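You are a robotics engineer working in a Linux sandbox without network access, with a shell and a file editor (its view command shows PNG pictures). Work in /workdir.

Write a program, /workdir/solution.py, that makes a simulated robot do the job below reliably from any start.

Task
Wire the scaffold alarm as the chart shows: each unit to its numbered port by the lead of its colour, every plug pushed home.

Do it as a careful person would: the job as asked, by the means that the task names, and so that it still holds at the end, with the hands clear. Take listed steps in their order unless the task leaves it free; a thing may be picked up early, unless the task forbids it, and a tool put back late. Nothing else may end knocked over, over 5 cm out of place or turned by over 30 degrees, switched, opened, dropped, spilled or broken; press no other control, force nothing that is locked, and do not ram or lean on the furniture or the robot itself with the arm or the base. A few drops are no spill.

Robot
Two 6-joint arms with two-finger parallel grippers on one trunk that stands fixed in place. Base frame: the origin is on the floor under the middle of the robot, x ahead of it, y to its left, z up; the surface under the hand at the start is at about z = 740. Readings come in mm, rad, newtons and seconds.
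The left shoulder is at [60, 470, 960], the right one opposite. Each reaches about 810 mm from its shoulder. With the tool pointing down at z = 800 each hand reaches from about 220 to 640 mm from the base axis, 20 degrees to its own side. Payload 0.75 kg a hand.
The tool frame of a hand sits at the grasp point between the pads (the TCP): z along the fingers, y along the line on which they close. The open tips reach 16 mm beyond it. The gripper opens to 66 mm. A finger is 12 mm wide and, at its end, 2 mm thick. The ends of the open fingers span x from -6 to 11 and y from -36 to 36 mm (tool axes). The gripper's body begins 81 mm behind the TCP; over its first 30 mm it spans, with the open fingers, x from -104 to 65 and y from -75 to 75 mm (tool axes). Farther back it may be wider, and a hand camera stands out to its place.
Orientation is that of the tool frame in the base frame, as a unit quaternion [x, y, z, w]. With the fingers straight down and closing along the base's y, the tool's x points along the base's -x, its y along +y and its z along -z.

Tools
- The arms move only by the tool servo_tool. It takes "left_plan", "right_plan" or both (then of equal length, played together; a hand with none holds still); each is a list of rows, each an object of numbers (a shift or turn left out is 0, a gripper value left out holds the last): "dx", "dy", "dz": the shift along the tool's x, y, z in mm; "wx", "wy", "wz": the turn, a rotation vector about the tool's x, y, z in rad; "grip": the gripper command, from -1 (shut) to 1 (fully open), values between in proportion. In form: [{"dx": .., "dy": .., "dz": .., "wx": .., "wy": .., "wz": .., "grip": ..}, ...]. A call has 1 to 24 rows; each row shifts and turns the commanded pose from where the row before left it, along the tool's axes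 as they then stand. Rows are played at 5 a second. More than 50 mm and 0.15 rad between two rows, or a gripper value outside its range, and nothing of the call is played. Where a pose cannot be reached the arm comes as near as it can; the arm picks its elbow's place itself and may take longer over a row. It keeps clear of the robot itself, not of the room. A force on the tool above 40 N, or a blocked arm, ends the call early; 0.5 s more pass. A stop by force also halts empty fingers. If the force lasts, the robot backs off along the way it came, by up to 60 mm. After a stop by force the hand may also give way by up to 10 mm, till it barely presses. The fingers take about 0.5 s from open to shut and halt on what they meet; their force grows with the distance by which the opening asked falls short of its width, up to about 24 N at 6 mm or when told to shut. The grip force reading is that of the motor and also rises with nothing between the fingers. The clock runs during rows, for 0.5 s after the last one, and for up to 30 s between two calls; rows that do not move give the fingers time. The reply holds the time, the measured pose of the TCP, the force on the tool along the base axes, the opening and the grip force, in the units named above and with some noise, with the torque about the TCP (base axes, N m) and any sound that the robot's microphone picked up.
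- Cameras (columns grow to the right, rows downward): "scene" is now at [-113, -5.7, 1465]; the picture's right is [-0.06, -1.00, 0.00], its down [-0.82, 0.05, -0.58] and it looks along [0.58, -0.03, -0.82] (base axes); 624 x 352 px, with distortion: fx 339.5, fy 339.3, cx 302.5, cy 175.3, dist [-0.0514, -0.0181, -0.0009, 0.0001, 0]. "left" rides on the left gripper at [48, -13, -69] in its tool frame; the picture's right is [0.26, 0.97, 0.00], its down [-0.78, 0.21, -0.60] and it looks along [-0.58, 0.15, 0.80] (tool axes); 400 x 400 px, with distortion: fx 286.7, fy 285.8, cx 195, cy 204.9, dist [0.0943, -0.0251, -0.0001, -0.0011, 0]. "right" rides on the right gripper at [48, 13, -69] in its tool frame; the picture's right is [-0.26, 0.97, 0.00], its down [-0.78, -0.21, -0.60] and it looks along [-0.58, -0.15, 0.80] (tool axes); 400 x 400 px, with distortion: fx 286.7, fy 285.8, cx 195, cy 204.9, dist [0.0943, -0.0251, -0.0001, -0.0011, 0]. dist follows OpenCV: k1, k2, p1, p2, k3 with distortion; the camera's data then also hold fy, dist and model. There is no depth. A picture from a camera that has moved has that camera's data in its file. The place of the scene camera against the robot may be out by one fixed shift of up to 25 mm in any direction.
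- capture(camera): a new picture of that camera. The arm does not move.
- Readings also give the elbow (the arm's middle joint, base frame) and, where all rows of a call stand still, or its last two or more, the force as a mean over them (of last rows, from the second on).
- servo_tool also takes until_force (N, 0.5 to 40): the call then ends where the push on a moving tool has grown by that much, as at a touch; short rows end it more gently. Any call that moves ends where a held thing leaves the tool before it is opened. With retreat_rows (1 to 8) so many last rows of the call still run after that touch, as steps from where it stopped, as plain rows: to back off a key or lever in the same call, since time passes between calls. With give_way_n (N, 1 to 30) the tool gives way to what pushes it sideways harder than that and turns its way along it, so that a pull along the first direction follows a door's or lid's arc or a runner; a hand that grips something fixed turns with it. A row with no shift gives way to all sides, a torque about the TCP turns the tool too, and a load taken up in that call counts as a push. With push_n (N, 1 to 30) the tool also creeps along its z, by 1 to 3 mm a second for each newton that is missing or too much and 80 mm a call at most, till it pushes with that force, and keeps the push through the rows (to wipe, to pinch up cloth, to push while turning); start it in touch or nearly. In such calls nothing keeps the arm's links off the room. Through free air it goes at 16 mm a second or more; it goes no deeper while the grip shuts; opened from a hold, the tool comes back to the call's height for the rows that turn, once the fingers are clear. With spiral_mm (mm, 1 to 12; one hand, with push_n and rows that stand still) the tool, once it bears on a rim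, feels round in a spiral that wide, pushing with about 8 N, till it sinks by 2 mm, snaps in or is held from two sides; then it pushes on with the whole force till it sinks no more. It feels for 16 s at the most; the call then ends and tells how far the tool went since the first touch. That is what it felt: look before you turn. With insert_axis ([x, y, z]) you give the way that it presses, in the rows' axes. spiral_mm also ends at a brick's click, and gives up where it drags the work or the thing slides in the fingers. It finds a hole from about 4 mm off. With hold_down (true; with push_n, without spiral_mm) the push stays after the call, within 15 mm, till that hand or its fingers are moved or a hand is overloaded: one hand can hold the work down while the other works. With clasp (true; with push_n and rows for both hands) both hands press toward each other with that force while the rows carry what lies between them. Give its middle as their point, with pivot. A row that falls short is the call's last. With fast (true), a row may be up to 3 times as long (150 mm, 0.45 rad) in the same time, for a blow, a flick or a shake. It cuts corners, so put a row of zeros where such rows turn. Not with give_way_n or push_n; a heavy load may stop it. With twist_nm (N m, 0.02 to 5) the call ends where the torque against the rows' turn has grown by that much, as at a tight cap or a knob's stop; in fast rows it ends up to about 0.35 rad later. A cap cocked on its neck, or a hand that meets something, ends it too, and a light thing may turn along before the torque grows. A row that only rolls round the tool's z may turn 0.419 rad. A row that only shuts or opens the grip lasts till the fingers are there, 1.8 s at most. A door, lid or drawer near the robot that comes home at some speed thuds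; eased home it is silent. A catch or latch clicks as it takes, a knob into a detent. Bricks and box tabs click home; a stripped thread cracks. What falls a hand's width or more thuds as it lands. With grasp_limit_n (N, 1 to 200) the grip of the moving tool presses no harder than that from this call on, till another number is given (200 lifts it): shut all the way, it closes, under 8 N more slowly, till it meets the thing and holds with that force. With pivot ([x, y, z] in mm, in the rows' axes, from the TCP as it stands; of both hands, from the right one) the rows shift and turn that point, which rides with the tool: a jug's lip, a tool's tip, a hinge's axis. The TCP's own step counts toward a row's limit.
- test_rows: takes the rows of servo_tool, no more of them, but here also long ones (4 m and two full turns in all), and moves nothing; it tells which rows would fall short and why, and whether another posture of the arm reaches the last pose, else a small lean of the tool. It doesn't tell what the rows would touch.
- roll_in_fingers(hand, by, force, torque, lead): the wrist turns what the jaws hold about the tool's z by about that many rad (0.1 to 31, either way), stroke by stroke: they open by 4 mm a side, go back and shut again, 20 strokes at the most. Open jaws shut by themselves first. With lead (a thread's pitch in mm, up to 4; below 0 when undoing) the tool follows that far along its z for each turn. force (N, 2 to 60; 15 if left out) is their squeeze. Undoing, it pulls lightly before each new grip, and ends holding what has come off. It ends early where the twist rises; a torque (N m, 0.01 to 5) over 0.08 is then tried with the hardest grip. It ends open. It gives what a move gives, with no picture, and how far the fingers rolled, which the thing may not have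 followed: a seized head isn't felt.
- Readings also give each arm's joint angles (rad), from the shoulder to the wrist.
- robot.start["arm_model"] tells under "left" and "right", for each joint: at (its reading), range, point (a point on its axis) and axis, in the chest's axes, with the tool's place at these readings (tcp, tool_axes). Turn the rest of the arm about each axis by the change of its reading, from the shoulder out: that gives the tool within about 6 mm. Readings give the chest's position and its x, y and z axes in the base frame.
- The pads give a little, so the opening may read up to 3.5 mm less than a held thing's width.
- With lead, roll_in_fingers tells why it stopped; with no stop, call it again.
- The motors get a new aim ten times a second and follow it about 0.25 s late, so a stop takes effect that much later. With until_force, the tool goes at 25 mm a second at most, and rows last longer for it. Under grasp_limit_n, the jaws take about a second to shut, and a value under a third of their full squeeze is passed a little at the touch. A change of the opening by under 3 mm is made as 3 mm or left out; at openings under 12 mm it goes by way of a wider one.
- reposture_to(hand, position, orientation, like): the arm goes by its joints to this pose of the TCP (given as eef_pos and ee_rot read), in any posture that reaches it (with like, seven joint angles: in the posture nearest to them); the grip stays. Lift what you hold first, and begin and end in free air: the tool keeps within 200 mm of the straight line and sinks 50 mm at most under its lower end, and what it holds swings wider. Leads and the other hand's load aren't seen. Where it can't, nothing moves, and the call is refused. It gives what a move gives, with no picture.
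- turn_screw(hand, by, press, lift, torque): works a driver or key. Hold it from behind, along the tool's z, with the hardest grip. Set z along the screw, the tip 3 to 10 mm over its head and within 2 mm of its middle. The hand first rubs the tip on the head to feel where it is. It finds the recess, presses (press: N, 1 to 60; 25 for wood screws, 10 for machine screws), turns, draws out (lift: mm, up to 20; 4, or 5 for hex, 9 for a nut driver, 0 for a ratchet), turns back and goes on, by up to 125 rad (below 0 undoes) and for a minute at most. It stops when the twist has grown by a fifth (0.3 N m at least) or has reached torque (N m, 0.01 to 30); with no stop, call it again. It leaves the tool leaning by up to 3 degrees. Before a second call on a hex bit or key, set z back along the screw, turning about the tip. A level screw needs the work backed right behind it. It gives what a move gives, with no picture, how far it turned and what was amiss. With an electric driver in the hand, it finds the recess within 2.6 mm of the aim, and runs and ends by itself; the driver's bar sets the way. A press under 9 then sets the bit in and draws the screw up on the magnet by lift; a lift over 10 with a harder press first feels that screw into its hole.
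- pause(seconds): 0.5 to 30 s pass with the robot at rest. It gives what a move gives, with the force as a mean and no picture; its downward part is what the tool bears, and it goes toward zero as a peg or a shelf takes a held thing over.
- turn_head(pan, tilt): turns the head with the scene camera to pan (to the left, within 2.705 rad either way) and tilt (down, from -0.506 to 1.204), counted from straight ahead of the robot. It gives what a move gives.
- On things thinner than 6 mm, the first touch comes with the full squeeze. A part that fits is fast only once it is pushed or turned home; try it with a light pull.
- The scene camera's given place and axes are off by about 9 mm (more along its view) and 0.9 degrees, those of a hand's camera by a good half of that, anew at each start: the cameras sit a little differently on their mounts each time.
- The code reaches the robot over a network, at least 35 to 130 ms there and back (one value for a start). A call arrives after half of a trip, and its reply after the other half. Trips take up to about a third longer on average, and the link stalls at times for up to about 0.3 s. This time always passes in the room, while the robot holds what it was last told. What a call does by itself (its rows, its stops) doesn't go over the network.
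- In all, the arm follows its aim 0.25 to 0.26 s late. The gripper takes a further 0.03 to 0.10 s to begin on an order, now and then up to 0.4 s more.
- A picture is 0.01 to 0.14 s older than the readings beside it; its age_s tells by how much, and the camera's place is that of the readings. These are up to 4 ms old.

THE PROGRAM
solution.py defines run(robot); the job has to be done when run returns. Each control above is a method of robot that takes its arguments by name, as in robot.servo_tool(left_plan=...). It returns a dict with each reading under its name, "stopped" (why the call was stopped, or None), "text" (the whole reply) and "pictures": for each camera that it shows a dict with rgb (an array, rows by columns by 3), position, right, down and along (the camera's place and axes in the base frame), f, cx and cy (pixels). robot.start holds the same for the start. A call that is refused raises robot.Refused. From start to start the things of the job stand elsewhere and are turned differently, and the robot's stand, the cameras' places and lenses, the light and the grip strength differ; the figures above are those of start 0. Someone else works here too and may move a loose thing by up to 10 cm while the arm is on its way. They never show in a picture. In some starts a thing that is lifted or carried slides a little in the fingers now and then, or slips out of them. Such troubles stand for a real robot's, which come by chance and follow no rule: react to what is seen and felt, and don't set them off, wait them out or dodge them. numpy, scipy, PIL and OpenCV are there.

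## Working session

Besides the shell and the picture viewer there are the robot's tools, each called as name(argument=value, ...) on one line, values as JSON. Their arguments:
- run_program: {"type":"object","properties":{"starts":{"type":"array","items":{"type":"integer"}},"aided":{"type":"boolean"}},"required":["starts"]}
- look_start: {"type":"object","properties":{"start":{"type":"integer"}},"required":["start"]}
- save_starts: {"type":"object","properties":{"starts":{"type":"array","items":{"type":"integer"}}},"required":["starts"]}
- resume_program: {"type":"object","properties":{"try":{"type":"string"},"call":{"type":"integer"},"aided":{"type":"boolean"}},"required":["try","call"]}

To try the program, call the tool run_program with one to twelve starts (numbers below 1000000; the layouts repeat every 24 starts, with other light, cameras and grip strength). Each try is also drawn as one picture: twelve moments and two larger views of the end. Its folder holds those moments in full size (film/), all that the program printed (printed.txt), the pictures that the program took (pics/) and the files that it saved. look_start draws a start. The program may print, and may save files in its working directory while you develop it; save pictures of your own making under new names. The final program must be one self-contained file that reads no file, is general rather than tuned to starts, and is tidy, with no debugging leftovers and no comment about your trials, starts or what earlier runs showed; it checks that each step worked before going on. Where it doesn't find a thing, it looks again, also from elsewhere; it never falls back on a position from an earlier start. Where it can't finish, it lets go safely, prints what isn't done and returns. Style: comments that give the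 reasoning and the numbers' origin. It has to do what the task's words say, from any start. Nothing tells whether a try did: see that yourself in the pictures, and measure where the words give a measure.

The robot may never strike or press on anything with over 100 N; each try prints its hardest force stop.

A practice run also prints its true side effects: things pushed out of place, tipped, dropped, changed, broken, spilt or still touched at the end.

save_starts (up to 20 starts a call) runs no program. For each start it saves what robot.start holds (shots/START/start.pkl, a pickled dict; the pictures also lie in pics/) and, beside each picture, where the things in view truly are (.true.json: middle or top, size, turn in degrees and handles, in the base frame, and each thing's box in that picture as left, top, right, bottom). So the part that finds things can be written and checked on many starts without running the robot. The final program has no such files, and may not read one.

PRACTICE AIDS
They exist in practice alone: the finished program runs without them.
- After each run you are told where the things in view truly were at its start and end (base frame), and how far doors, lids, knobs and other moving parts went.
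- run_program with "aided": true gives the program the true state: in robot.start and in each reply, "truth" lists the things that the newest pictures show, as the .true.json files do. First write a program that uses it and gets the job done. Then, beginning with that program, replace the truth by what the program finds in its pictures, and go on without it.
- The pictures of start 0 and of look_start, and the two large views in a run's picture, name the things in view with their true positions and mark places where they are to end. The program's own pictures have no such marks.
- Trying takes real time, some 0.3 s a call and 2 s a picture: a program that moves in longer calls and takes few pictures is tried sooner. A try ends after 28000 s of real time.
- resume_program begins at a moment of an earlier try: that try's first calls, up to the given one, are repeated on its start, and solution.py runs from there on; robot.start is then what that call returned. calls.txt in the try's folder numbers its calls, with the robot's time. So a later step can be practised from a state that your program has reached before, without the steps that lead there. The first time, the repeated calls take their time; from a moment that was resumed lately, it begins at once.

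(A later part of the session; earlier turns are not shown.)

```bash
cd /workdir && cat src/g_job.py
```

```text
# ---------------------------------------------------------------------------------------------
# The job

TABLE_Z = 740.0

# Poses for the left hand (the right one's are mirrored).  The first looks at the units from a safe
# height; the others see sockets from many sides, which is what tells the wrist's errors apart.
CALIBRATION_POSES = [(-170, 290, 190, 0, 0.2, 0), (-120, 350, 120, -0.6, 0.35, 0), (-95, 285, 75, 0, 0.35, 0),
                     (-120, 190, 130, 0.65, 0.35, 0), (-95, 100, 70, 0, 0.45, 0), (-100, 10, 80, 0, 0.45, -0.2),
                     (-120, 170, 115, -0.8, 0.35, 0)]
# Looking along the row from 170 mm up, a picture shows the table's whole depth and 200 mm of its length.
SWEEP_POSES = [(-140, y, 170, -np.pi / 2, 0, 0) for y in (130, 280, 430, 590)]

# A socket's funnel catches a pin 1.7 mm off.  After a miss these offsets in y and z are tried; the
# camera tells the pin's height less well than its place to the side.
PECKS = [(0, 0), (0, 2), (0, -2), (2, 0), (-2, 0), (0, 0), (0, 4.2), (0, -4.2)]
# The pin's depth and the force, step by step.  It slides in freely for 3 mm and snaps at 5 to 25 N;
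# the last steps also overcome the joints' friction.
PUSHES = [(2, 0), (4, 3), (5, 7), (6, 12), (7, 18), (8, 24), (9, 30), (9, 38), (9, 46)]
# A lead takes two attempts if all goes well, and is left after this many.
MOST_ATTEMPTS = 14


class Job:
    def __init__(self, robot):
        self.robot = robot
        self.calibration = Calibration(TABLE_Z)
        self.bench = Bench(self.calibration)
        self.arms = [Arm(robot, index, self.calibration) for index in (0, 1)]
        # The arm that is over the table, and the plug that it holds, in tool axes.
        self.busy = None
        self.held = None
        self.attempts = dict.fromkeys(CHART, 0)
        self.failures = dict.fromkeys(SOCKETS, 0)

    # -- getting about

    def park(self, arm):
        """Put a hand up in front of its shoulder, out of the head camera's view of the row."""
        origin, site = self.calibration.site()
        pose = np.r_[(np.array([300, 400 * arm.side, TABLE_Z + 260]) - origin) @ site, 0, 0, 0]
        way = way_to(arm, self.bench, pose, 130, arm.opening) if arm is self.busy else [pose]
        arm.move(*(way or [shifted(arm.pose(), 100 * Z), pose]), step=45)
        self.busy = None

    def travel(self, arm, goal, height, opening=None, step=40.0):
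        """Only one arm is over the table at a time."""
        if self.busy not in (None, arm):
            self.park(self.busy)
        self.busy = arm
        way = way_to(arm, self.bench, goal, height, max(arm.opening, opening or 0))
        if way is None:
            raise Failed(f"no clear way for the {arm.name} hand")
        arm.move(*way, step=step, opening=opening)

    def visit(self, arm, pose):
        """Take the open hand to about this pose for a look; False if it can't go there."""
        pose = arm.easiest(pose, np.arange(0, 150, 20), np.arange(-0.3, 0.31, 0.1), np.arange(0, 0.5, 0.1))
        if pose is None or self.bench.clearance(pose[None], 66.0)[0] < 8:
            return False
        try:
            self.travel(arm, pose, 70, 66.0)
        except Failed as failure:
            print("Another view is needed:", failure)
            return False
        return True

    # -- looking

    def locate_row(self):
        for arm in self.arms:
            self.park(arm)
        for pan, tilt in ((0.0, 0.85), (0.3, 0.75), (-0.3, 0.75), (0.0, 1.0)):
            self.robot.turn_head(pan=pan, tilt=tilt)
            row, quality = find_row(View(self.robot.capture(camera="scene")["pictures"]["scene"]), TABLE_Z)
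            print('row', row, quality)  #dbg
            if quality > 0.5:
                return self.calibration.set_row(*row)
        raise Failed("the row of units was not found")

    def calibrate(self, arm):
        counted = 0
        for pose in CALIBRATION_POSES:
            if self.visit(arm, arm.mirrored(pose)):
                view = arm.look()
                if counted < 2 and align_row(view) < 0.45:
                    continue
                sockets = find_sockets(view, SOCKETS, 12)
                self.calibration.add(arm, arm.joints, view, sockets)
                counted += len(sockets)
        print('calibrated', arm.name, counted, round(self.calibration.miss, 2), self.calibration.values[:4], np.concatenate(self.calibration.of(arm)) * ([1e3] * 6 + [1] * 3 + [1e3] * 3))  #dbg
        if counted < 10 or self.calibration.miss > 0.8:
            raise Failed(f"the {arm.name} arm could not be calibrated")

    def observe(self, arm, least=CLEAR_LIKENESS):
        view = arm.look()
        view.paint = paint_maps(view)
        self.bench.take_in(view, least)
        return view

    def survey(self, spot, yaw, least=CLEAR_LIKENESS):
        """A view along yaw with spot between the open fingers, from the nearer hand that can give one."""
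        pose = np.r_[spot[:2] - 90 * frame(yaw)[:2, 0], 140, yaw, 0, 0]
        for arm in sorted(self.arms, key=lambda arm: np.linalg.norm(arm.from_shoulder(pose)) - 150 * (arm is self.busy)):
            if self.visit(arm, pose):
                return self.observe(arm, least)
        return None

    def search(self, colour):
        """Look for a lead's missing plugs: where one should be, then from other sides and farther
        off, then again for anything faintly like one, and at last everywhere."""
        spots = grid([-60, -180], np.arange(-540, 541, 180))
        for end in self.bench.seated.intersection(CHART[colour]):
            spots = spots[np.linalg.norm(spots - SOCKETS[end][:2], axis=1) < LEAD_LENGTH + 90]
        for least, count in ((CLEAR_LIKENESS, 12), (FAINT_LIKENESS, 3), (CLEAR_LIKENESS - 0.07, 3 * len(spots))):
            done = set()
            while self.bench.missing(colour) and len(done) < count:
                trace = self.bench.trace(colour)
                views = {(*spot, yaw) for spot in (trace.place[:2], *spots) for yaw in (-np.pi / 2, 0.0, np.pi / 2)}
                view = min(views - done, key=lambda view: np.linalg.norm(view[:2] - trace.place[:2]) + 80 * abs(wrap(view[2] - trace.yaw)))
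                done.add(view)
                self.survey(np.array(view[:2]), view[2], least)
                print('   search', colour, np.round(view, 1), least, [(p.place[:2].round().tolist(), round(np.degrees(p.yaw)), round(float(p.likeness), 2)) for p in self.bench.loose[colour]])  #dbg
        if self.bench.missing(colour):
            # What the fingers once missed may have been a plug after all.
            self.bench.phantoms = []

    def inspect(self):
        """Look at every filled socket, and reopen those that are seen to be empty or not pushed home."""
        unsure = {socket: [] for socket in self.bench.seated}
        for socket in sorted(unsure, key=lambda socket: -self.busy.side * SOCKETS[socket][1]):
            # Seen along the row, a gap at the face lies across the picture.
            inward = -np.copysign(np.pi / 2, SOCKETS[socket][1] + self.calibration.values[1])
            for yaw in (inward, inward / 2, 0.0):
                view = self.survey(SOCKETS[socket] - 55 * X, yaw) if socket in unsure else None
                for other in list(unsure):
                    plug = view and see_socket(view, other)
                    if plug:
                        print('   inspect', other, round(float(plug.likeness), 2), round(-plug.place[0] - BODY_HALF[0], 1))  #dbg
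                        unsure[other].append(plug)
                        if plug.likeness > FAINT_LIKENESS and is_home(plug):
                            del unsure[other]
        for socket, plugs in unsure.items():
            plug = max(plugs, key=lambda plug: plug.likeness, default=None)
            # An empty socket scores under 0.2.  Where pictures leave it open, the snap is trusted.
            if plug and not 0.3 < plug.likeness < FAINT_LIKENESS:
                print(f"The plug in {socket} is not home.")
                self.bench.seated.remove(socket)
                self.bench.lose(plug)

    # -- handling

    def options(self, plug, socket):
        """The ways to deal with a plug, the best first.  After failures the order is shaken up, so
        that the same thing isn't tried again."""
        options = options_for(self.arms, self.bench, plug, socket)
        shake = np.random.default_rng(self.failures[socket]).random(len(options)) * min(self.failures[socket], 3) * 0.4
        options = [option._replace(cost=option.cost + more + 0.15 * (option.arm is not self.busy)) for option, more in zip(options, shake)]
        return sorted(options, key=lambda option: option.cost)

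    def approach(self, plug, socket):
        """Go over a plug and look at it from close by, till the best way to take it begins where
        the hand is.  Gives the plug as it lies now, and that way."""
        looked = None
        for _ in range(4):
            for option in self.options(plug, socket)[:25]:
                hover = option.arm.unwound(hover_poses(option.grasp[None])[0])
                change = hover - option.arm.pose()
                if looked is not option.arm or np.linalg.norm(change[:3]) > 25 or abs(change[3]) > 0.45:
                    break
                if option.arm.may_go(option.grasp):
                    return plug, option
                print('   may not', np.degrees(option.grasp[4:]).round())  #dbg
            else:
                raise Failed(f"the {plug.colour} plug can't be taken where it lies")
            print('PLUG', plug.colour, socket, plug.place.round(), round(np.degrees(plug.yaw)), round(float(plug.likeness), 2), option.arm.name, 'cost', round(option.cost, 2), 'yaw, tilt, roll', np.degrees(option.grasp[3:]).round(), 'rest', option.rest)  #dbg
            self.travel(option.arm, hover, 65, WAY_OPENING)
            looked = option.arm
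            # Only this view counts now.
            plug.likeness = 0.0
            self.observe(looked)
            near = [seen for seen in self.bench.loose[plug.colour] if seen is not plug and np.linalg.norm(seen.place - plug.place) < 60]
            if plug in self.bench.loose[plug.colour]:
                self.bench.lose(plug)
            if not near:
                raise Failed(f"the {plug.colour} plug is no longer where it was")
            plug = min(near, key=lambda seen: np.linalg.norm(seen.place - plug.place))
            print('   seen', plug.place.round(1), round(np.degrees(plug.yaw)), round(float(plug.likeness), 2), plug.axes[2].round(2))  #dbg
        raise Failed(f"the {plug.colour} plug doesn't show clearly")

    def descend(self, arm, down, on_table):
        """Lower the fingers round a plug, to a light touch if it lies on the table.  Gives the height
        at which the readings then put their tips."""
        arm.move(shifted(down, 30 * Z), opening=GRASP_OPENING, step=20)
        for height in (17, 21, 17, 21, 17):
            arm.move(shifted(down, height * Z), step=8)
            off = (arm.pose() - down)[:3] @ frame(down[3])
            print('   above', height, off.round(1))  #dbg
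            if height == 17 and np.all(np.abs(off[:2]) < [4, 2.5]):
                break
        free = arm.force()[2]
        for gap in (8, 3, -1, -4) if on_table else (8, 3, 0):
            arm.move(shifted(down, gap * Z), step=8, free=gap > 5)
            height, load = arm.pose()[2] - down[2], arm.force()[2] - free
            print('   down', gap, ((arm.pose() - down)[:3] @ frame(down[3])).round(1), round(load))  #dbg
            if gap < 5 and height > gap + 1.5 and load > 3.5:
                break
        # Fingers that rub hard on the table jam as they close.
        if load > 8:
            arm.relax()
        return height

    def pick(self, arm, plug, grasp, attempt):
        """Take a plug a little behind its middle, which keeps the fingers off the face; after a
        failure somewhere else, as a cord or a neighbour may be in the way."""
        on_table = plug.place[2] < 20
        down = shifted(grasp, frame(plug.yaw)[:, 0] * (-2, -6, 2)[attempt % 3])
        height = self.descend(arm, down, on_table)
        # On a cord the tips stop at 4 mm, on a plug at 12.
        if height > 7.5:
            raise Failed(f"the fingers didn't get down beside the {plug.colour} plug")
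        self.bench.forget(plug)
        arm.grip(0.0)
        # Where the tips touch the table, the height that is read for them is the readings' error.
        error = height if on_table and abs(height) < 3 else 0.0
        if arm.opening > HELD_WIDTHS[1]:
            # A cord beside the plug is caught too: close again above it.
            print('   width', arm.opening)  #dbg
            arm.grip(GRASP_OPENING)
            arm.move(shifted(down, 12 * Z), step=8, free=False)
            arm.move(shifted(down, (5 + error) * Z), step=8, free=False)
            arm.grip(0.0)
        print('   width', arm.opening, 'F', arm.force().round())  #dbg
        if not HELD_WIDTHS[0] < arm.opening < HELD_WIDTHS[1]:
            if arm.opening < 8:
                self.bench.phantoms.append(plug)
            self.bench.lose(plug)
            raise Failed(f"the fingers didn't close on the {plug.colour} plug")
        # Closing has centred the plug between the fingers and squared it up with them.
        turned = np.pi * (np.cos(plug.yaw - grasp[3]) < 0)
        place = Plug(plug.colour, plug.place + error * Z, plug.axes).within(*arm.tool()).place * [1, 0, 1]
        self.held = Plug(plug.colour, place, hand_axes(0.0, arm.pose()[4]).T @ frame(turned))
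        if not on_table:
            arm.move(shifted(arm.pose(), -25 * X), step=8, free=False)

    def check_held(self, arm):
        if arm.opening < HELD_WIDTHS[0]:
            raise Failed(f"the {self.held.colour} plug has slipped out")

    def pin_pose(self, socket, angles, depth, aside=(0, 0)):
        """The pose with this tilt and roll that puts the held plug's pin that deep in socket."""
        axes = hand_axes(0.0, *angles)
        return np.r_[SOCKETS[socket] + np.r_[depth, aside] - axes @ (self.held.pin() - GRIP_POINT), 0.0, angles]

    def pin_place(self, arm, socket):
        return self.held.on(*arm.tool()).pin() - SOCKETS[socket]

    def pin_angles(self, arm, socket):
        """The tilt and roll for pushing the held plug into socket: level, or nearly so."""
        along = self.held.axes[:, 0]
        slants = np.radians([0, -2, 2, -4, 4, -7, 7])
        tilts = np.arctan2(along[2], -along[0]) + slants
        rolls, costs = insert_options(arm, self.bench, socket, tilts)
        costs += (slants / 0.04) ** 2
        behind, _, above = (GRIP_POINT - self.held.place) @ self.held.axes * [-1, 1, 1]
        if not (np.isfinite(costs.min()) and -5 < behind < 14 and above < 10):
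            raise Failed(f"the {self.held.colour} plug sits badly in the fingers")
        return tilts[costs.argmin()], rolls[costs.argmin()]

    def push(self, arm, socket, angles, aside):
        """Lead the pin to the socket and push it along its axis till it snaps.  Gives "home", "missed"
        or "jammed"."""
        # Coming on in even steps keeps each joint on one side of its play.
        for _ in range(3):
            for depth in (-12, -6, -2):
                arm.move(self.pin_pose(socket, angles, depth, aside), step=8, free=depth < -3)
            print('   near', aside, self.pin_place(arm, socket).round(1))  #dbg
            if np.linalg.norm(self.pin_place(arm, socket)[1:] - aside) < 1.7:
                break
        lag = arm.joints_for(self.pin_pose(socket, angles, -2, aside)[None])[0] - arm.aim
        free = arm.force()  #dbg

        def press(depth, force):
            try:
                arm.press(self.pin_pose(socket, angles, depth, aside), lag, self.held.place, force * X)
            except Failed:
                # With the joints' friction in the reading, a firm push may end at the robot's 40 N.
                self.check_held(arm)
            print('   push', depth, force, self.pin_place(arm, socket).round(1), (arm.force() - free).round(), arm.sounds, (arm.reply["stopped"] or "")[:70])  #dbg
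            return self.pin_place(arm, socket)[0]

        arm.heard("snap")
        depths = []
        for depth, force in PUSHES:
            depths.append(press(depth, force))
            if arm.heard("snap"):
                press(PIN_LENGTH, min(force, 15))
                return "home"
            # In the hole the first three steps gain 2 mm or more, on the face next to nothing.
            if len(depths) == 3 and depths[2] - depths[0] < 1.3:
                return "missed"
        return "jammed"

    def insert(self, arm, socket):
        self.travel(arm, self.pin_pose(socket, self.pin_angles(arm, socket), -24), 55, step=30)
        self.bench.tried.add(socket)
        pecks, jams = list(PECKS), 0
        while pecks and jams < 3:
            self.check_held(arm)
            guess = self.held  #dbg
            self.held = fit_held(arm.look(0.0), self.held.on(*arm.tool())).within(*arm.tool())
            print('   held', arm.opening, 'pin', ((self.held.pin() - guess.pin()) @ guess.axes).round(1), 'pitch', round(np.degrees(np.arcsin(self.held.axes[:, 0] @ guess.axes[:, 2]))), round(float(self.held.likeness), 2), 'grip', ((GRIP_POINT - self.held.place) @ self.held.axes).round(1)); note(self.held, guess, socket)  #dbg
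            angles = self.pin_angles(arm, socket)
            outcome = self.push(arm, socket, angles, pecks[0])
            print('   ' + outcome, np.degrees(angles).round())  #dbg
            arm.relax()
            if outcome == "home":
                self.bench.seated.add(socket)
                self.held = None
                return self.release(arm, -X)
            if outcome == "jammed":
                jams += 1
            if outcome == "missed" or jams == 2:
                pecks.pop(0)
            arm.move(self.pin_pose(socket, angles, -8), self.pin_pose(socket, angles, -22), step=8, free=False)
        raise Failed(f"the {self.held.colour} plug didn't go into {socket}")

    def release(self, arm, away):
        """Open, and draw the fingers out along their own plane before leaving in the given direction."""
        if self.held:
            self.bench.lose(self.held.on(*arm.tool()))
            self.held = None
        arm.grip(RELEASE_OPENING)
        pose = arm.pose()
        up = frame(pose[3], 0.0, pose[5])[:, 2]
        arm.move(shifted(pose, 20 * up + 8 * away), shifted(pose, 20 * up + 40 * away + 20 * Z), step=15)

    def put_down(self, arm, rest):
        axes = hand_axes(*rest[3:])
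        lowest = min((self.held.corners() - GRIP_POINT) @ axes[2])
        rest = np.r_[rest[:2], max(rest[2], -lowest) + 1, rest[3:]]
        self.travel(arm, shifted(rest, 14 * Z), 45, step=25)
        arm.move(rest, step=8, free=False)
        print('   put down', self.held.on(*arm.tool()).place.round())  #dbg
        self.release(arm, 0 * X)

    def let_go(self, socket):
        """After a failure: lay down what is held, open the hand and lift it clear."""
        arm = self.busy
        try:
            if self.held and arm.opening > HELD_WIDTHS[0]:
                turned = np.pi * (self.held.axes[0, 0] > 0)
                spots = resting_spots(self.arms, self.bench, self.held.on(*arm.tool()), socket)
                rest, cost = resting_pose(arm, self.bench, spots, turned, np.arcsin(self.held.axes[2, 0] * np.cos(turned)))
                pose = arm.pose()
                self.put_down(arm, rest if np.isfinite(cost) else np.r_[min(pose[0], -85), pose[1], 7, pose[3:5], 0])
        except Failed as failure:
            print("Letting go where the hand is:", failure)
        try:
            if self.held or arm and arm.pose()[2] < 45:
                self.release(arm, -X * (arm.pose()[0] > -60))
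        except Failed as failure:
            print("The hand is not clear yet:", failure)

    # -- the order of work

    def next_lead(self):
        """A lead's second end follows its first.  Else the lead nearest the row goes first, so that
        none is dragged over another, unless its port would bar the way to the next one."""
        def cost(colour):
            sockets = self.bench.open_sockets(colour)
            nearness = np.mean([plug.place[0] for plug in self.bench.loose[colour] or [self.bench.trace(colour)]])
            barring = sum(hindrance(self.arms, self.bench, socket) for socket in sockets if socket in PORT_Y)
            return 500 * len(sockets) - nearness + 150 * barring + 200 * max(sum(self.failures[socket] for socket in sockets) - 1, 0)

        leads = [colour for colour in CHART if self.bench.open_sockets(colour) and self.attempts[colour] < MOST_ATTEMPTS]
        return min(leads, key=cost) if leads else None

    def next_end(self, colour):
        """The easier of a lead's loose plugs, and its socket: left plug to left socket, right to right."""
        plugs = sorted(self.bench.loose[colour], key=lambda plug: plug.place[1])
        sockets = sorted(self.bench.open_sockets(colour), key=lambda socket: SOCKETS[socket][1])
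        if len(plugs) == 1:
            sockets.sort(key=lambda socket: np.linalg.norm(SOCKETS[socket] - plugs[0].place))
        return min(zip(plugs, sockets), key=lambda end: self.failures[end[1]]
                   + min([option.cost for option in self.options(*end)], default=50))

    def connect(self, colour):
        """Bring one plug of this lead a step on: into its socket, or to where it can be taken there from."""
        socket = self.bench.open_sockets(colour)[0]
        self.attempts[colour] += 1
        try:
            self.search(colour)
            if not self.bench.open_sockets(colour):
                return
            if not self.bench.loose[colour]:
                # Three such searches are enough.
                self.attempts[colour] += MOST_ATTEMPTS // 3
                raise Failed(f"no {colour} plug is to be seen")
            plug, socket = self.next_end(colour)
            plug, option = self.approach(plug, socket)
            self.pick(option.arm, plug, option.grasp, self.failures[socket])
            if option.rest is None:
                self.bench.tow(colour, SOCKETS[socket] - 36 * X)
                self.insert(option.arm, socket)
            else:
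                self.bench.tow(colour, option.rest)
                self.put_down(option.arm, option.rest)
        except Failed as failure:
            print("Trying again:", failure)
            self.failures[socket] += 1
            self.let_go(socket)

    def prepare(self):
        self.locate_row()
        for arm in self.arms if self.calibration.values[1] > 0 else self.arms[::-1]:
            self.calibrate(arm)
            for pose in SWEEP_POSES:
                if self.visit(arm, arm.mirrored(pose)):
                    self.observe(arm)
        print('swept', {c: [(p.place[:2].round().tolist(), round(np.degrees(p.yaw)), round(float(p.likeness), 2)) for p in ps] for c, ps in self.bench.loose.items()})  #dbg
        for colour in CHART:
            if not self.bench.loose[colour]:
                self.search(colour)

    def wire(self):
        """Plug in all leads, then look them over, and mend what a tug on a cord has undone."""
        for _ in range(4):
            while colour := self.next_lead():
                self.connect(colour)
            self.inspect()
            if not self.next_lead():
                break


def run(robot):
    job = Job(robot)
    try:
        job.prepare()
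        job.wire()
    except (Failed, robot.Refused) as failure:
        print("Giving up:", failure)
    try:
        if job.held:
            job.let_go(CHART[job.held.colour][0])
        if job.busy:
            job.park(job.busy)
    except (Failed, robot.Refused) as failure:
        print("The hand could not be put away:", failure)
    missing = [f"{colour} into {socket}" for colour in CHART for socket in job.bench.open_sockets(colour)]
    print("Not done: " + ", ".join(missing) if missing else "All sixteen plugs are home.")
```

```bash
cd /workdir && cat src/c_row.py src/d_plugs.py
```

```text
# ---------------------------------------------------------------------------------------------
# The row of units, and calibration on its sockets

def row_paint(pitch):
    """Points spread over the row's front and the table before it, with the colour of each."""
    patches = [(0, y - UNIT_HALF, y + UNIT_HALF, BOARD_TOP, UNIT_BOX_TOP, UNIT_PAINT[name])
               for name, y in UNIT_Y.items()]
    patches += [(0, -HUB_HALF, HUB_HALF, BOARD_TOP, HUB_TOP, (210, 205, 195)),
                (-4, -BOARD_HALF, BOARD_HALF, 0, BOARD_TOP, (150, 115, 70)),
                (15, UNIT_Y["BEACON"] - 16, UNIT_Y["BEACON"] + 16, 74, 106, (230, 120, 15))]
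    points, colours = [], []
    for x, y0, y1, z0, z1, colour in patches:
        spread = [np.linspace(a, b, 2 * max(1, round((b - a) / pitch)) + 1)[1::2] for a, b in ((y0, y1), (z0, z1))]
        points.append(grid([x], *spread))
        colours.append(np.tile(colour, (len(points[-1]), 1)))
    points.append(grid([-14, -28], np.arange(-BOARD_HALF, BOARD_HALF, 2 * pitch), [0]))
    colours.append(np.full((len(points[-1]), 3), 150))
    return np.vstack(points), np.vstack(colours)


def paint_match(view, pitch, blur):
    """A function that rates placings of row_paint's points by correlating their colours with the
    picture's.  Logarithms with each channel's mean taken off ignore exposure and colour cast."""
    points, colours = row_paint(pitch)
    wanted = np.log(colours + 20.0).astype(np.float32)
    image = np.log(cv2.GaussianBlur(view.rgb, (0, 0), blur) + 20)

    def match(placed):
        pixels = view.pixels(placed)
        weight = sample(view.clear, pixels)[..., None]
        count = weight.sum(1, keepdims=True) + 1e-3
        seen = sample(image, pixels)
        seen = (seen - (seen * weight).sum(1, keepdims=True) / count) * weight
        model = (wanted - (wanted * weight).sum(1, keepdims=True) / count) * weight
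        agreement = (seen * model).sum((1, 2)) / np.sqrt((seen ** 2).sum((1, 2)) * (model ** 2).sum((1, 2)) + 1e-3)
        # A handful of points can match anything.
        return agreement * (count / (count + 0.05 * len(points))).ravel()

    return points, match


def find_row(view, table_z):
    """The row's x, y and yaw in the base frame from a head-camera picture, and how well it fits."""
    def rate(points, match):
        def score(tries):
            origins = np.column_stack([tries[:, :2], np.full(len(tries), table_z)])
            return match(points @ frame(tries[:, 2]).transpose(0, 2, 1) + origins[:, None])
        return score

    # Anywhere within the arms' reach, and facing the robot.
    tries = grid(np.arange(340, 780, 16), np.arange(-272, 273, 16), np.arange(-0.36, 0.37, 0.06))
    coarse = rate(*paint_match(view, 22, 2.5))
    values = np.concatenate([coarse(part) for part in np.array_split(tries, 12)])
    return climb(rate(*paint_match(view, 9, 1.0)), tries[values.argmax()], [10, 10, 0.03])


def align_row(view):
    """Shift and turn a hand's view till the row's paint matches it; gives how well it then does.
    The spreads allow for the errors of the head camera (35 mm) and of the wrist (6 degrees)."""
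    def moves(tries):
        return Rotation.from_rotvec(tries[:, 3:]).as_matrix(), view.place + tries[:, :3]

    best = np.zeros(6)
    doubt = np.array([25, 25, 15, 0.06, 0.06, 0.06])
    for pitch, blur, spread, count in ((13, 6.0, doubt, 1500), (6, 2.0, doubt / 5, 300)):
        points, match = paint_match(view, pitch, blur)

        def score(tries):
            turns, places = moves(tries)
            return match((points - places[:, None]) @ turns + view.place) - 0.004 * ((tries / doubt) ** 2).sum(1)

        best, quality = climb(score, best, spread, 8, count)
    turns, places = moves(best[None])
    view.place, view.axes = places[0], turns[0] @ view.axes
    return quality


def socket_response(view, socket, reach, step=0.4):
    """How much each point of the face within reach of a socket looks like one: a hole 6.5 mm
    wide that is darker than every quarter of the ring round it."""
    half, rim = int(reach / step), int(5.6 / step)
    offsets = np.arange(-half - rim, half + rim + 1) * step
    pixels = view.pixels((socket + grid([0], offsets, offsets)).reshape(len(offsets), -1, 3))
    grey = sample(view.rgb.mean(2), pixels)
    a, b = np.meshgrid(*[np.arange(-rim, rim + 1) * step] * 2)
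    radius = np.hypot(a, b)
    ring = (radius > 3.7) & (radius < 5.5)

    def mean(image, kernel):
        return cv2.filter2D(image, -1, np.float32(kernel / kernel.sum()))[rim:-rim, rim:-rim]

    hole = mean(grey, radius < 2.8)
    quarters = np.array([mean(grey, ring & (np.abs(across) <= along))
                         for along, across in ((a, b), (-a, b), (b, a), (-b, a))])
    around = (quarters.min(0) + quarters.mean(0)) / 2
    response = (around - hole) / (around + hole + 20)
    return np.where((quarters.min(0) > hole) & (mean(sample(view.clear, pixels), radius < 5.5) > 0.97), response, 0)


def find_sockets(view, names, reach, step=0.4):
    """The pixels of those named sockets that show.  One shift, of up to reach, is sought for all
    of them together, so that a digit or a letter can't pass for a hole."""
    responses = {}
    for name in names:
        way = SOCKETS[name] - view.place
        distance = np.linalg.norm(way)
        pixel = view.pixels(SOCKETS[name])
        # Farther off or more aslant, a hole is under 3 pixels wide.
        if way[0] / distance ** 2 > 1 / 550 and way[0] > 0.4 * distance and np.all((pixel > 0) & (pixel < view.size)):
            responses[name] = socket_response(view, SOCKETS[name], reach, step)
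    if not responses:
        return {}
    slack = np.ones((2 * int(2.5 / step) + 1,) * 2, np.uint8)
    total = sum(cv2.dilate(r, slack) + 0.3 * r for r in responses.values())
    near = np.zeros(total.shape, np.uint8)
    near[np.unravel_index(total.argmax(), total.shape)] = 1
    near = cv2.dilate(near, slack, iterations=2)
    found = {}
    for name, response in responses.items():
        i, j = np.unravel_index((response * near).argmax(), response.shape)
        patch = response[max(i - 1, 0):i + 2, max(j - 1, 0):j + 2]
        if patch.shape == (3, 3) and patch.min() > 0 and patch.max() == patch[1, 1] > 0.17:
            # The top of a parabola through the peak and its neighbours.
            fine = [(line[2] - line[0]) / (2 * (2 * line[1] - line[0] - line[2]) + 1e-9) for line in (patch[:, 1], patch[1])]
            shift = (np.array([i, j]) + fine - len(response) // 2) * step
            found[name] = view.pixels(SOCKETS[name] + np.r_[0, shift])
    return found


class Calibration:
    """The row's place in the base frame and, for each arm, the constant errors of its six joint
    readings and of its camera's mount: fitted together to all sightings of sockets so far."""

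    # The task's figures: the wrist is out by degrees, the big joints by millimetres at the hand,
    # a hand camera by 5 mm and half a degree.
    ARM_DOUBT = [0.015] * 3 + [0.05] * 3 + [5.0] * 3 + [0.006] * 3
    DOUBT = np.array([30.0, 30.0, 2.0, 0.03] + ARM_DOUBT + ARM_DOUBT)

    def __init__(self, table_z):
        self.prior = np.zeros(len(self.DOUBT))
        self.prior[2] = table_z
        self.values = self.prior.copy()
        self.sightings = []

    def set_row(self, x, y, yaw):
        self.prior[[0, 1, 3]] = self.values[[0, 1, 3]] = x, y, yaw

    def site(self):
        return self.values[:3], turn(Z * self.values[3])

    def of(self, arm):
        """The joint errors and the camera's shift and turn of one arm."""
        own = self.values[4 + 12 * arm.index:][:12]
        return own[:6], own[6:9], own[9:]

    def add(self, arm, joints, view, sockets):
        if sockets:
            local = view.rays(list(sockets.values())) @ view.axes
            self.sightings.append((arm, joints, np.array([SOCKETS[name] for name in sockets]), local[:, :2]))
            for _ in range(6):
                if self.improve() < 0.01:
                    break

    def improve(self):
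        """One Gauss-Newton step; a sighting is good to about 0.4 pixels, 0.0014 rad."""
        normal = np.diag(self.DOUBT ** -2.0)
        slope = normal @ (self.values - self.prior)
        origin, site = self.site()
        misses = []
        for arm, joints, points, seen in self.sightings:
            place, axes, jacobian = arm.chain.forward(joints + self.of(arm)[0])
            eye, view = arm.camera_on(place, axes)
            levers = points @ site.T
            world = levers + origin
            local = (world - eye) @ view
            # How each point moves against the camera, in base axes, with each unknown.
            motion = np.zeros((len(points), len(self.values), 3))
            first = 4 + 12 * arm.index
            motion[:, :3] = np.eye(3)
            motion[:, 3] = np.cross(Z, levers)
            motion[:, first:first + 6] = -jacobian[:3].T - np.cross(jacobian[3:].T, (world - place)[:, None])
            motion[:, first + 6:first + 9] = -axes.T
            motion[:, first + 9:first + 12] = -np.cross(axes.T, (world - eye)[:, None])
            motion = motion @ view
            flat = local[:, :2] / local[:, 2:]
            rates = (motion[..., :2] - motion[..., 2:] * flat[:, None]) / local[:, 2, None, None] / 0.0014
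            miss = (flat - seen) / 0.0014
            # Outliers count less, judged against their own picture: a new one may be far off as a whole.
            size = np.linalg.norm(miss, axis=1)
            weight = 1 / np.maximum(1, size / 1.5) / np.maximum(1, size / (3 * np.median(size) + 3))
            normal += np.einsum("n,nai,nbi->ab", weight, rates, rates)
            slope += np.einsum("n,nai,ni->a", weight, rates, miss)
            misses.append(size)
        step = np.linalg.solve(normal, slope)
        self.values -= step
        self.miss = 0.4 * np.median(np.concatenate(misses))
        return np.abs(step / self.DOUBT).max()



# ---------------------------------------------------------------------------------------------
# Plugs in the hand cameras' pictures

# Hue, its tolerance (degrees) and saturation of the coloured plastics, with the table taken as grey.
HUES = {"red": (1, 11, 1.0), "orange": (21, 11, 0.95), "yellow": (50, 16, 0.85),
        "green": (136, 32, 0.55), "blue": (221, 24, 0.75), "purple": (274, 24, 0.45)}

# The body's twelve edges: the axis each runs along, and the signs of the two faces that meet in it.
EDGE_SIGNS = np.array([np.roll([0, a, b], k) for k in range(3) for a in (-1, 1) for b in (-1, 1)], float)
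EDGE_WAYS = 1 - np.abs(EDGE_SIGNS)
EDGE_ROUNDING = 1.5
BOOT_PROBES, PIN_PROBES = np.linspace(-21.5, -15, 4), np.linspace(15, 20, 3)
# A plug in clear view scores 0.75 or more, one under a cord or in shade 0.5 or more; a bend of cord
# can reach 0.6.
CLEAR_LIKENESS, FAINT_LIKENESS = 0.62, 0.48


def paint_maps(view):
    """For each lead's colour, how much each pixel looks like it, from 0 to 1."""
    pixels = view.pixels(grid(np.arange(-250, -10, 5), np.arange(-540, 541, 5), [0]))
    table = sample(view.rgb, pixels)[sample(view.clear, pixels) > 0.99]
    grey = np.median(table if len(table) > 30 else view.rgb[view.clear > 0.99], axis=0)
    red, green, blue = np.moveaxis(cv2.GaussianBlur(view.rgb, (0, 0), 0.6) / grey, -1, 0)
    a, b, light = red - (green + blue) / 2, (green - blue) * 0.866, (red + green + blue) / 3
    hue, saturation = np.arctan2(b, a), np.hypot(a, b) / (light + 0.1)
    maps = {name: np.minimum(saturation / full, 1) * np.exp(-(wrap(hue - np.radians(own)) / np.radians(width)) ** 4)
            for name, (own, width, full) in HUES.items()}
    # White plastic is 1.0 to 1.6 times as bright as the table, black 0.15 to 0.45 times, and the
    # shade round any plug 0.55 to 0.8 times.
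    maps["white"] = np.clip((light - 0.8) / 0.55, 0, 1) * np.clip(2 - saturation / 0.17, 0, 1)
    maps["black"] = np.clip((0.62 - np.maximum(np.maximum(red, green), blue)) / 0.26, 0, 1) * np.clip(2 - saturation / 0.3, 0, 1)
    maps["light"] = maps["white"] - maps["black"]
    return {name: np.float32(image) for name, image in maps.items()}


def unit(vectors):
    return vectors / (np.linalg.norm(vectors, axis=-1, keepdims=True) + 1e-9)


class Silhouettes:
    """How n plugs with these places and axes would show in a view.  Points are in a plug's axes."""

    def __init__(self, view, places, axes):
        self.view, self.places, self.axes = view, places, axes
        self.eye = (view.place - places)[:, None] @ axes
        pixel = np.linalg.norm(self.eye, axis=-1).mean() / view.focal[0]
        # An outline is probed from both sides, near for sharpness and farther off for reach.
        self.offsets = np.array([-1, 1])[:, None] * max(0.4, 1.2 * pixel) * np.array([1, min(2.5, 1 + 1.25 / pixel)])

    def look(self, image, points):
        """The image's values at n sets of points, and how far each is in clear view."""
        points = np.broadcast_to(points, (len(self.places),) + points.shape[1:])
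        placed = points.reshape(len(points), -1, 3) @ self.axes.transpose(0, 2, 1) + self.places[:, None]
        pixels = self.view.pixels(placed).reshape(points.shape[:-1] + (2,))
        return sample(image, pixels), sample(self.view.clear, pixels)

    def step(self, image, points, outward):
        """The image's value just inside the outline less that just outside, and how clear the view is."""
        values, seen = self.look(image, points[..., None, None, :] + outward[..., None, None, :] * self.offsets[..., None])
        return values[:, :, :, 0] - values[:, :, :, 1], seen.min(3)

    def body(self):
        """Five points on each edge of the body, their outward ways, and each edge's share of the outline."""
        core = BODY_HALF - EDGE_ROUNDING
        middles = EDGE_SIGNS * core
        sight = unit(self.eye - middles)
        across = np.cross(EDGE_WAYS, sight)
        outward = unit(across) * np.sign((across * EDGE_SIGNS).sum(-1, keepdims=True))
        along = (EDGE_WAYS * core)[:, None] * np.linspace(-0.9, 0.9, 5)[:, None]
        # An edge is on the outline when just one of its faces is turned to the camera.
        shares = ((sight * EDGE_SIGNS > 0).sum(-1) == 1) * (EDGE_WAYS @ core) * np.linalg.norm(across, axis=-1)
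        return (middles + outward * EDGE_ROUNDING)[:, :, None] + along, outward[:, :, None], shares

    def boot(self):
        """Points on both flanks of the boot, and their outward ways."""
        radii = np.interp(BOOT_PROBES, [BOOT_END, -BODY_HALF[0]], BOOT_RADII[::-1])
        outward = unit(np.cross(X, self.eye))[:, :, None] * np.array([-1, 1])[:, None, None]
        return np.outer(BOOT_PROBES, X) + outward * radii[:, None], outward

    def collar(self):
        """Points on the arc in which the boot meets the body, and their outward ways."""
        angles = np.arctan2(self.eye[..., 2], self.eye[..., 1])[..., None] + np.linspace(-1, 1, 5)
        outward = np.stack([0 * angles, np.cos(angles), np.sin(angles)], -1)
        return outward * BOOT_RADII[0] - X * BODY_HALF[0], outward

    def shown(self, along):
        """How far points on the axis are clear of the body, which hides its farther end."""
        slope = np.abs(self.eye[:, :, 1:]).max(-1) / np.maximum((along - self.eye[:, :, 0]) * np.sign(along), 1e-3)
        return np.clip((slope * (np.abs(along) - BODY_HALF[0]) - 4.5) / 2, 0.02, 1)


def plug_likeness(view, colour, places, axes):
    """How well plugs of that colour at n places and axes explain the picture: about 1 at best.
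    The colour should fill the body and end at its outline, and the boot should be dark."""
    plugs = Silhouettes(view, places, axes)

    def mean(values, seen, weights):
        """A weighted mean in which what is hidden counts as half right."""
        weights = np.broadcast_to(weights, values.shape).reshape(len(places), -1)
        return ((values * seen + 0.35 * (1 - seen)).reshape(weights.shape) * weights).sum(1) / (weights.sum(1) + 1e-6)

    def brightness(along):
        values, seen = plugs.look(view.paint["light"], np.outer(along, X)[None])
        return (values * seen * plugs.shown(along)).sum(1) / (plugs.shown(along).sum(1) + 0.5)

    points, outward, shares = plugs.body()
    outline = mean(*plugs.step(view.paint[colour], points, outward), shares[..., None, None])
    filling = mean(*plugs.look(view.paint[colour], grid([-5, 0, 5, 9], [-3, 3], [-1, 4])[None]), 1.0)
    # The dark boot and the bright pin tell the ends apart.
    boot = mean(*plugs.step(view.paint["black"], *plugs.boot()), plugs.shown(BOOT_PROBES)[:, None, :, None])
    ends = brightness(PIN_PROBES) - brightness(BOOT_PROBES)
    return 0.65 * outline + 0.15 * filling + 0.15 * boot + 0.12 * ends


class Plug:
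    """A plug as last seen: the middle of its body, its axes (x towards the pin) and the likeness."""

    def __init__(self, colour, place, axes, likeness=0.0):
        self.colour, self.place, self.axes, self.likeness = colour, place, axes, likeness
        self.yaw = np.arctan2(axes[1, 0], axes[0, 0])

    def corners(self):
        return self.place + corners([-BODY_HALF, BODY_HALF]) @ self.axes.T

    def pin(self):
        return self.place + PIN_TIP * self.axes[:, 0]

    def on(self, place, axes):
        """This plug, given in the axes of a tool that has this place and these axes."""
        return Plug(self.colour, place + axes @ self.place, axes @ self.axes, self.likeness)

    def within(self, place, axes):
        """The reverse of on."""
        return self.on(-place @ axes, axes.T)


def overlap(plug, other):
    """Whether two sightings are of one plug: its middle may be mistaken by a body's length."""
    return plug.colour == other.colour and np.linalg.norm(plug.place - other.place) < 2 * BODY_HALF[0] + 1


def lying(values):
    """Places and axes of plugs from x, y, yaw, pitch, roll and their clearance over the table."""
    axes = frame(values[:, 2]) @ Rotation.from_euler("YX", values[:, 3:5] * [-1, 1]).as_matrix()
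    height = np.abs(axes[:, 2]) @ (BODY_HALF - EDGE_ROUNDING) + EDGE_ROUNDING + np.abs(values[:, 5])
    return np.column_stack([values[:, :2], height]), axes


def fit_lying(view, colour, spot):
    """The plug that best explains the picture near spot.  Most lie flat; a cord under one lifts
    or tips it, which is only believed where it fits clearly better."""
    def score(values):
        return plug_likeness(view, colour, *lying(values)) - np.abs(values[:, 3:]) @ [0.3, 0.15, 0.012]

    near = np.arange(-6, 7, 4)
    tries = grid(spot[0] + near, spot[1] + near, np.arange(0, 6.28, 0.35), [0], [0], [0])
    values = score(tries)
    if values.max() < 0.3:
        return None
    # The body looks the same from both ends, so both ways round are tried.
    other_way = np.cos(tries[:, 2] - tries[values.argmax(), 2]) < 0
    best, _ = max((climb(score, tries[start], [2.5, 2.5, 0.15, 0.05, 0.1, 0.5], 6, 120)
                   for start in (values.argmax(), (values * other_way).argmax())), key=lambda fit: fit[1])
    places, axes = lying(best[None])
    return Plug(colour, places[0], axes[0], plug_likeness(view, colour, places, axes)[0])


def sight_range(view):
    """How far off plugs are told well: seen from 33 degrees above, and 9 pixels wide."""
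    return min(1.85 * view.place[2], 410.0)


def find_lying(view, colour, least):
    """The plugs of that colour that lie on the table within sight."""
    pitch, farthest = 1.5, sight_range(view)
    xs, ys = np.arange(TABLE_EDGE - 40, 80, pitch), view.place[1] + np.arange(-0.85 * farthest, 0.85 * farthest, pitch)
    points = grid(xs, ys, [7]).reshape(len(xs), -1, 3)
    pixels = view.pixels(points)
    flat = sample(view.paint[colour], pixels)

    def opened(width):
        return cv2.morphologyEx(flat, cv2.MORPH_OPEN, cv2.getStructuringElement(cv2.MORPH_ELLIPSE, (int(width / pitch) | 1,) * 2))

    # What is wider than a cord and narrower than two bodies, and lies on the table.
    blobs = cv2.GaussianBlur((opened(8) - opened(30)) * sample(view.clear, pixels), (0, 0), 4 / pitch)
    blobs[(np.linalg.norm(points - view.place, axis=-1) > farthest) | (points[..., 0] < TABLE_EDGE)
          | ((points[..., 0] > -8) & (np.abs(points[..., 1]) < BOARD_HALF))] = 0
    found = []
    for _ in range(5):
        peak = np.unravel_index(blobs.argmax(), blobs.shape)
        if blobs[peak] < 0.25:
            break
        plug = fit_lying(view, colour, points[peak])
        blobs[np.linalg.norm(points - points[peak], axis=-1) < 14] = 0
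        if plug and plug.likeness > least and plug.place[0] > TABLE_EDGE + 2:
            found.append(plug)
    return [plug for plug in found if not any(other.likeness > plug.likeness and overlap(plug, other) for other in found)]


def fit_held(view, plug):
    """Where a plug between the fingers is, given a guess.  In the fingers' shade colours mislead,
    so any sharp change along the outline counts."""
    image = np.log(cv2.GaussianBlur(view.rgb, (0, 0), 0.7) + 25)
    image = 2 * image - 1.2 * image.mean(2, keepdims=True)
    # How far a guess is usually out, along the plug's own axes and in pitch; a slip adds much more.
    doubt = np.array([2.5, 1.0, 1.2, 0.07])

    def placed(values):
        return plug.place + values[:, :3] @ plug.axes.T, plug.axes @ frame(0.0, values[:, 3])

    def likeness(values):
        plugs = Silhouettes(view, *placed(values))

        def edges(points, outward):
            return np.tanh(np.linalg.norm(plugs.step(image, points, outward)[0].mean(2), axis=-1) / 0.7) @ [0.65, 0.35]

        points, outward, shares = plugs.body()
        shares = np.minimum(shares, 5.0)
        body = (edges(points, outward) * shares).sum(1) / shares.sum(1)
        return 0.65 * body + 0.15 * edges(*plugs.boot()).mean(1) + 0.2 * edges(*plugs.collar())[:, 0]

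    def score(values):
        return likeness(values) - 0.05 * np.log1p(((values / doubt) ** 2).sum(1))

    slips = grid(np.arange(-10.5, 11, 1.5), [-1, 0, 1], np.arange(-7, 7.5, 1.0), np.arange(-0.42, 0.45, 0.07))
    starts = slips[np.argsort(-np.concatenate([score(part) for part in np.array_split(slips, 8)]))[:2]]
    best, _ = max((climb(score, start, 0.5 * doubt, 6, 200) for start in (np.zeros(4), *starts)), key=lambda fit: fit[1])
    places, axes = placed(best[None])
    return Plug(plug.colour, places[0], axes[0], likeness(best[None])[0])


def seated_box(socket):
    return [SOCKETS[socket] + [BOOT_END - BODY_HALF[0], -7.5, -7.5], SOCKETS[socket] + [0, 7.5, 7.5]]


def see_socket(view, socket):
    """The plug of the right colour that best explains the picture at a socket, home or part way
    out; None if the picture doesn't show that place well."""
    if view.shows(corners(seated_box(socket))) < 0.7 or np.linalg.norm(view.place - SOCKETS[socket]) > 350:
        return None
    colour = next(colour for colour, sockets in CHART.items() if socket in sockets)

    def placed(values):
        return SOCKETS[socket] + values[:, :3] - X * BODY_HALF[0], frame(0.0, 0.0, values[:, 3])

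    def score(values):
        return plug_likeness(view, colour, *placed(values)) - 0.01 * (values[:, 1:3] ** 2).sum(1) - 0.003 * np.abs(values[:, 0])

    tries = grid(np.arange(-8, 2, 1.0), [-1, 0, 1], [0], np.arange(-0.75, 0.8, 0.15))
    places, axes = placed(climb(score, tries[score(tries).argmax()], [1, 0.7, 0.7, 0.12], 5, 120)[0][None])
    return Plug(colour, places[0], axes[0], plug_likeness(view, colour, places, axes)[0])


def is_home(plug):
    """A plug that hasn't snapped in stands off the face by 3 mm or more; a picture tells that to 1.3 mm."""
    return plug.place[0] + BODY_HALF[0] > -1.8
```

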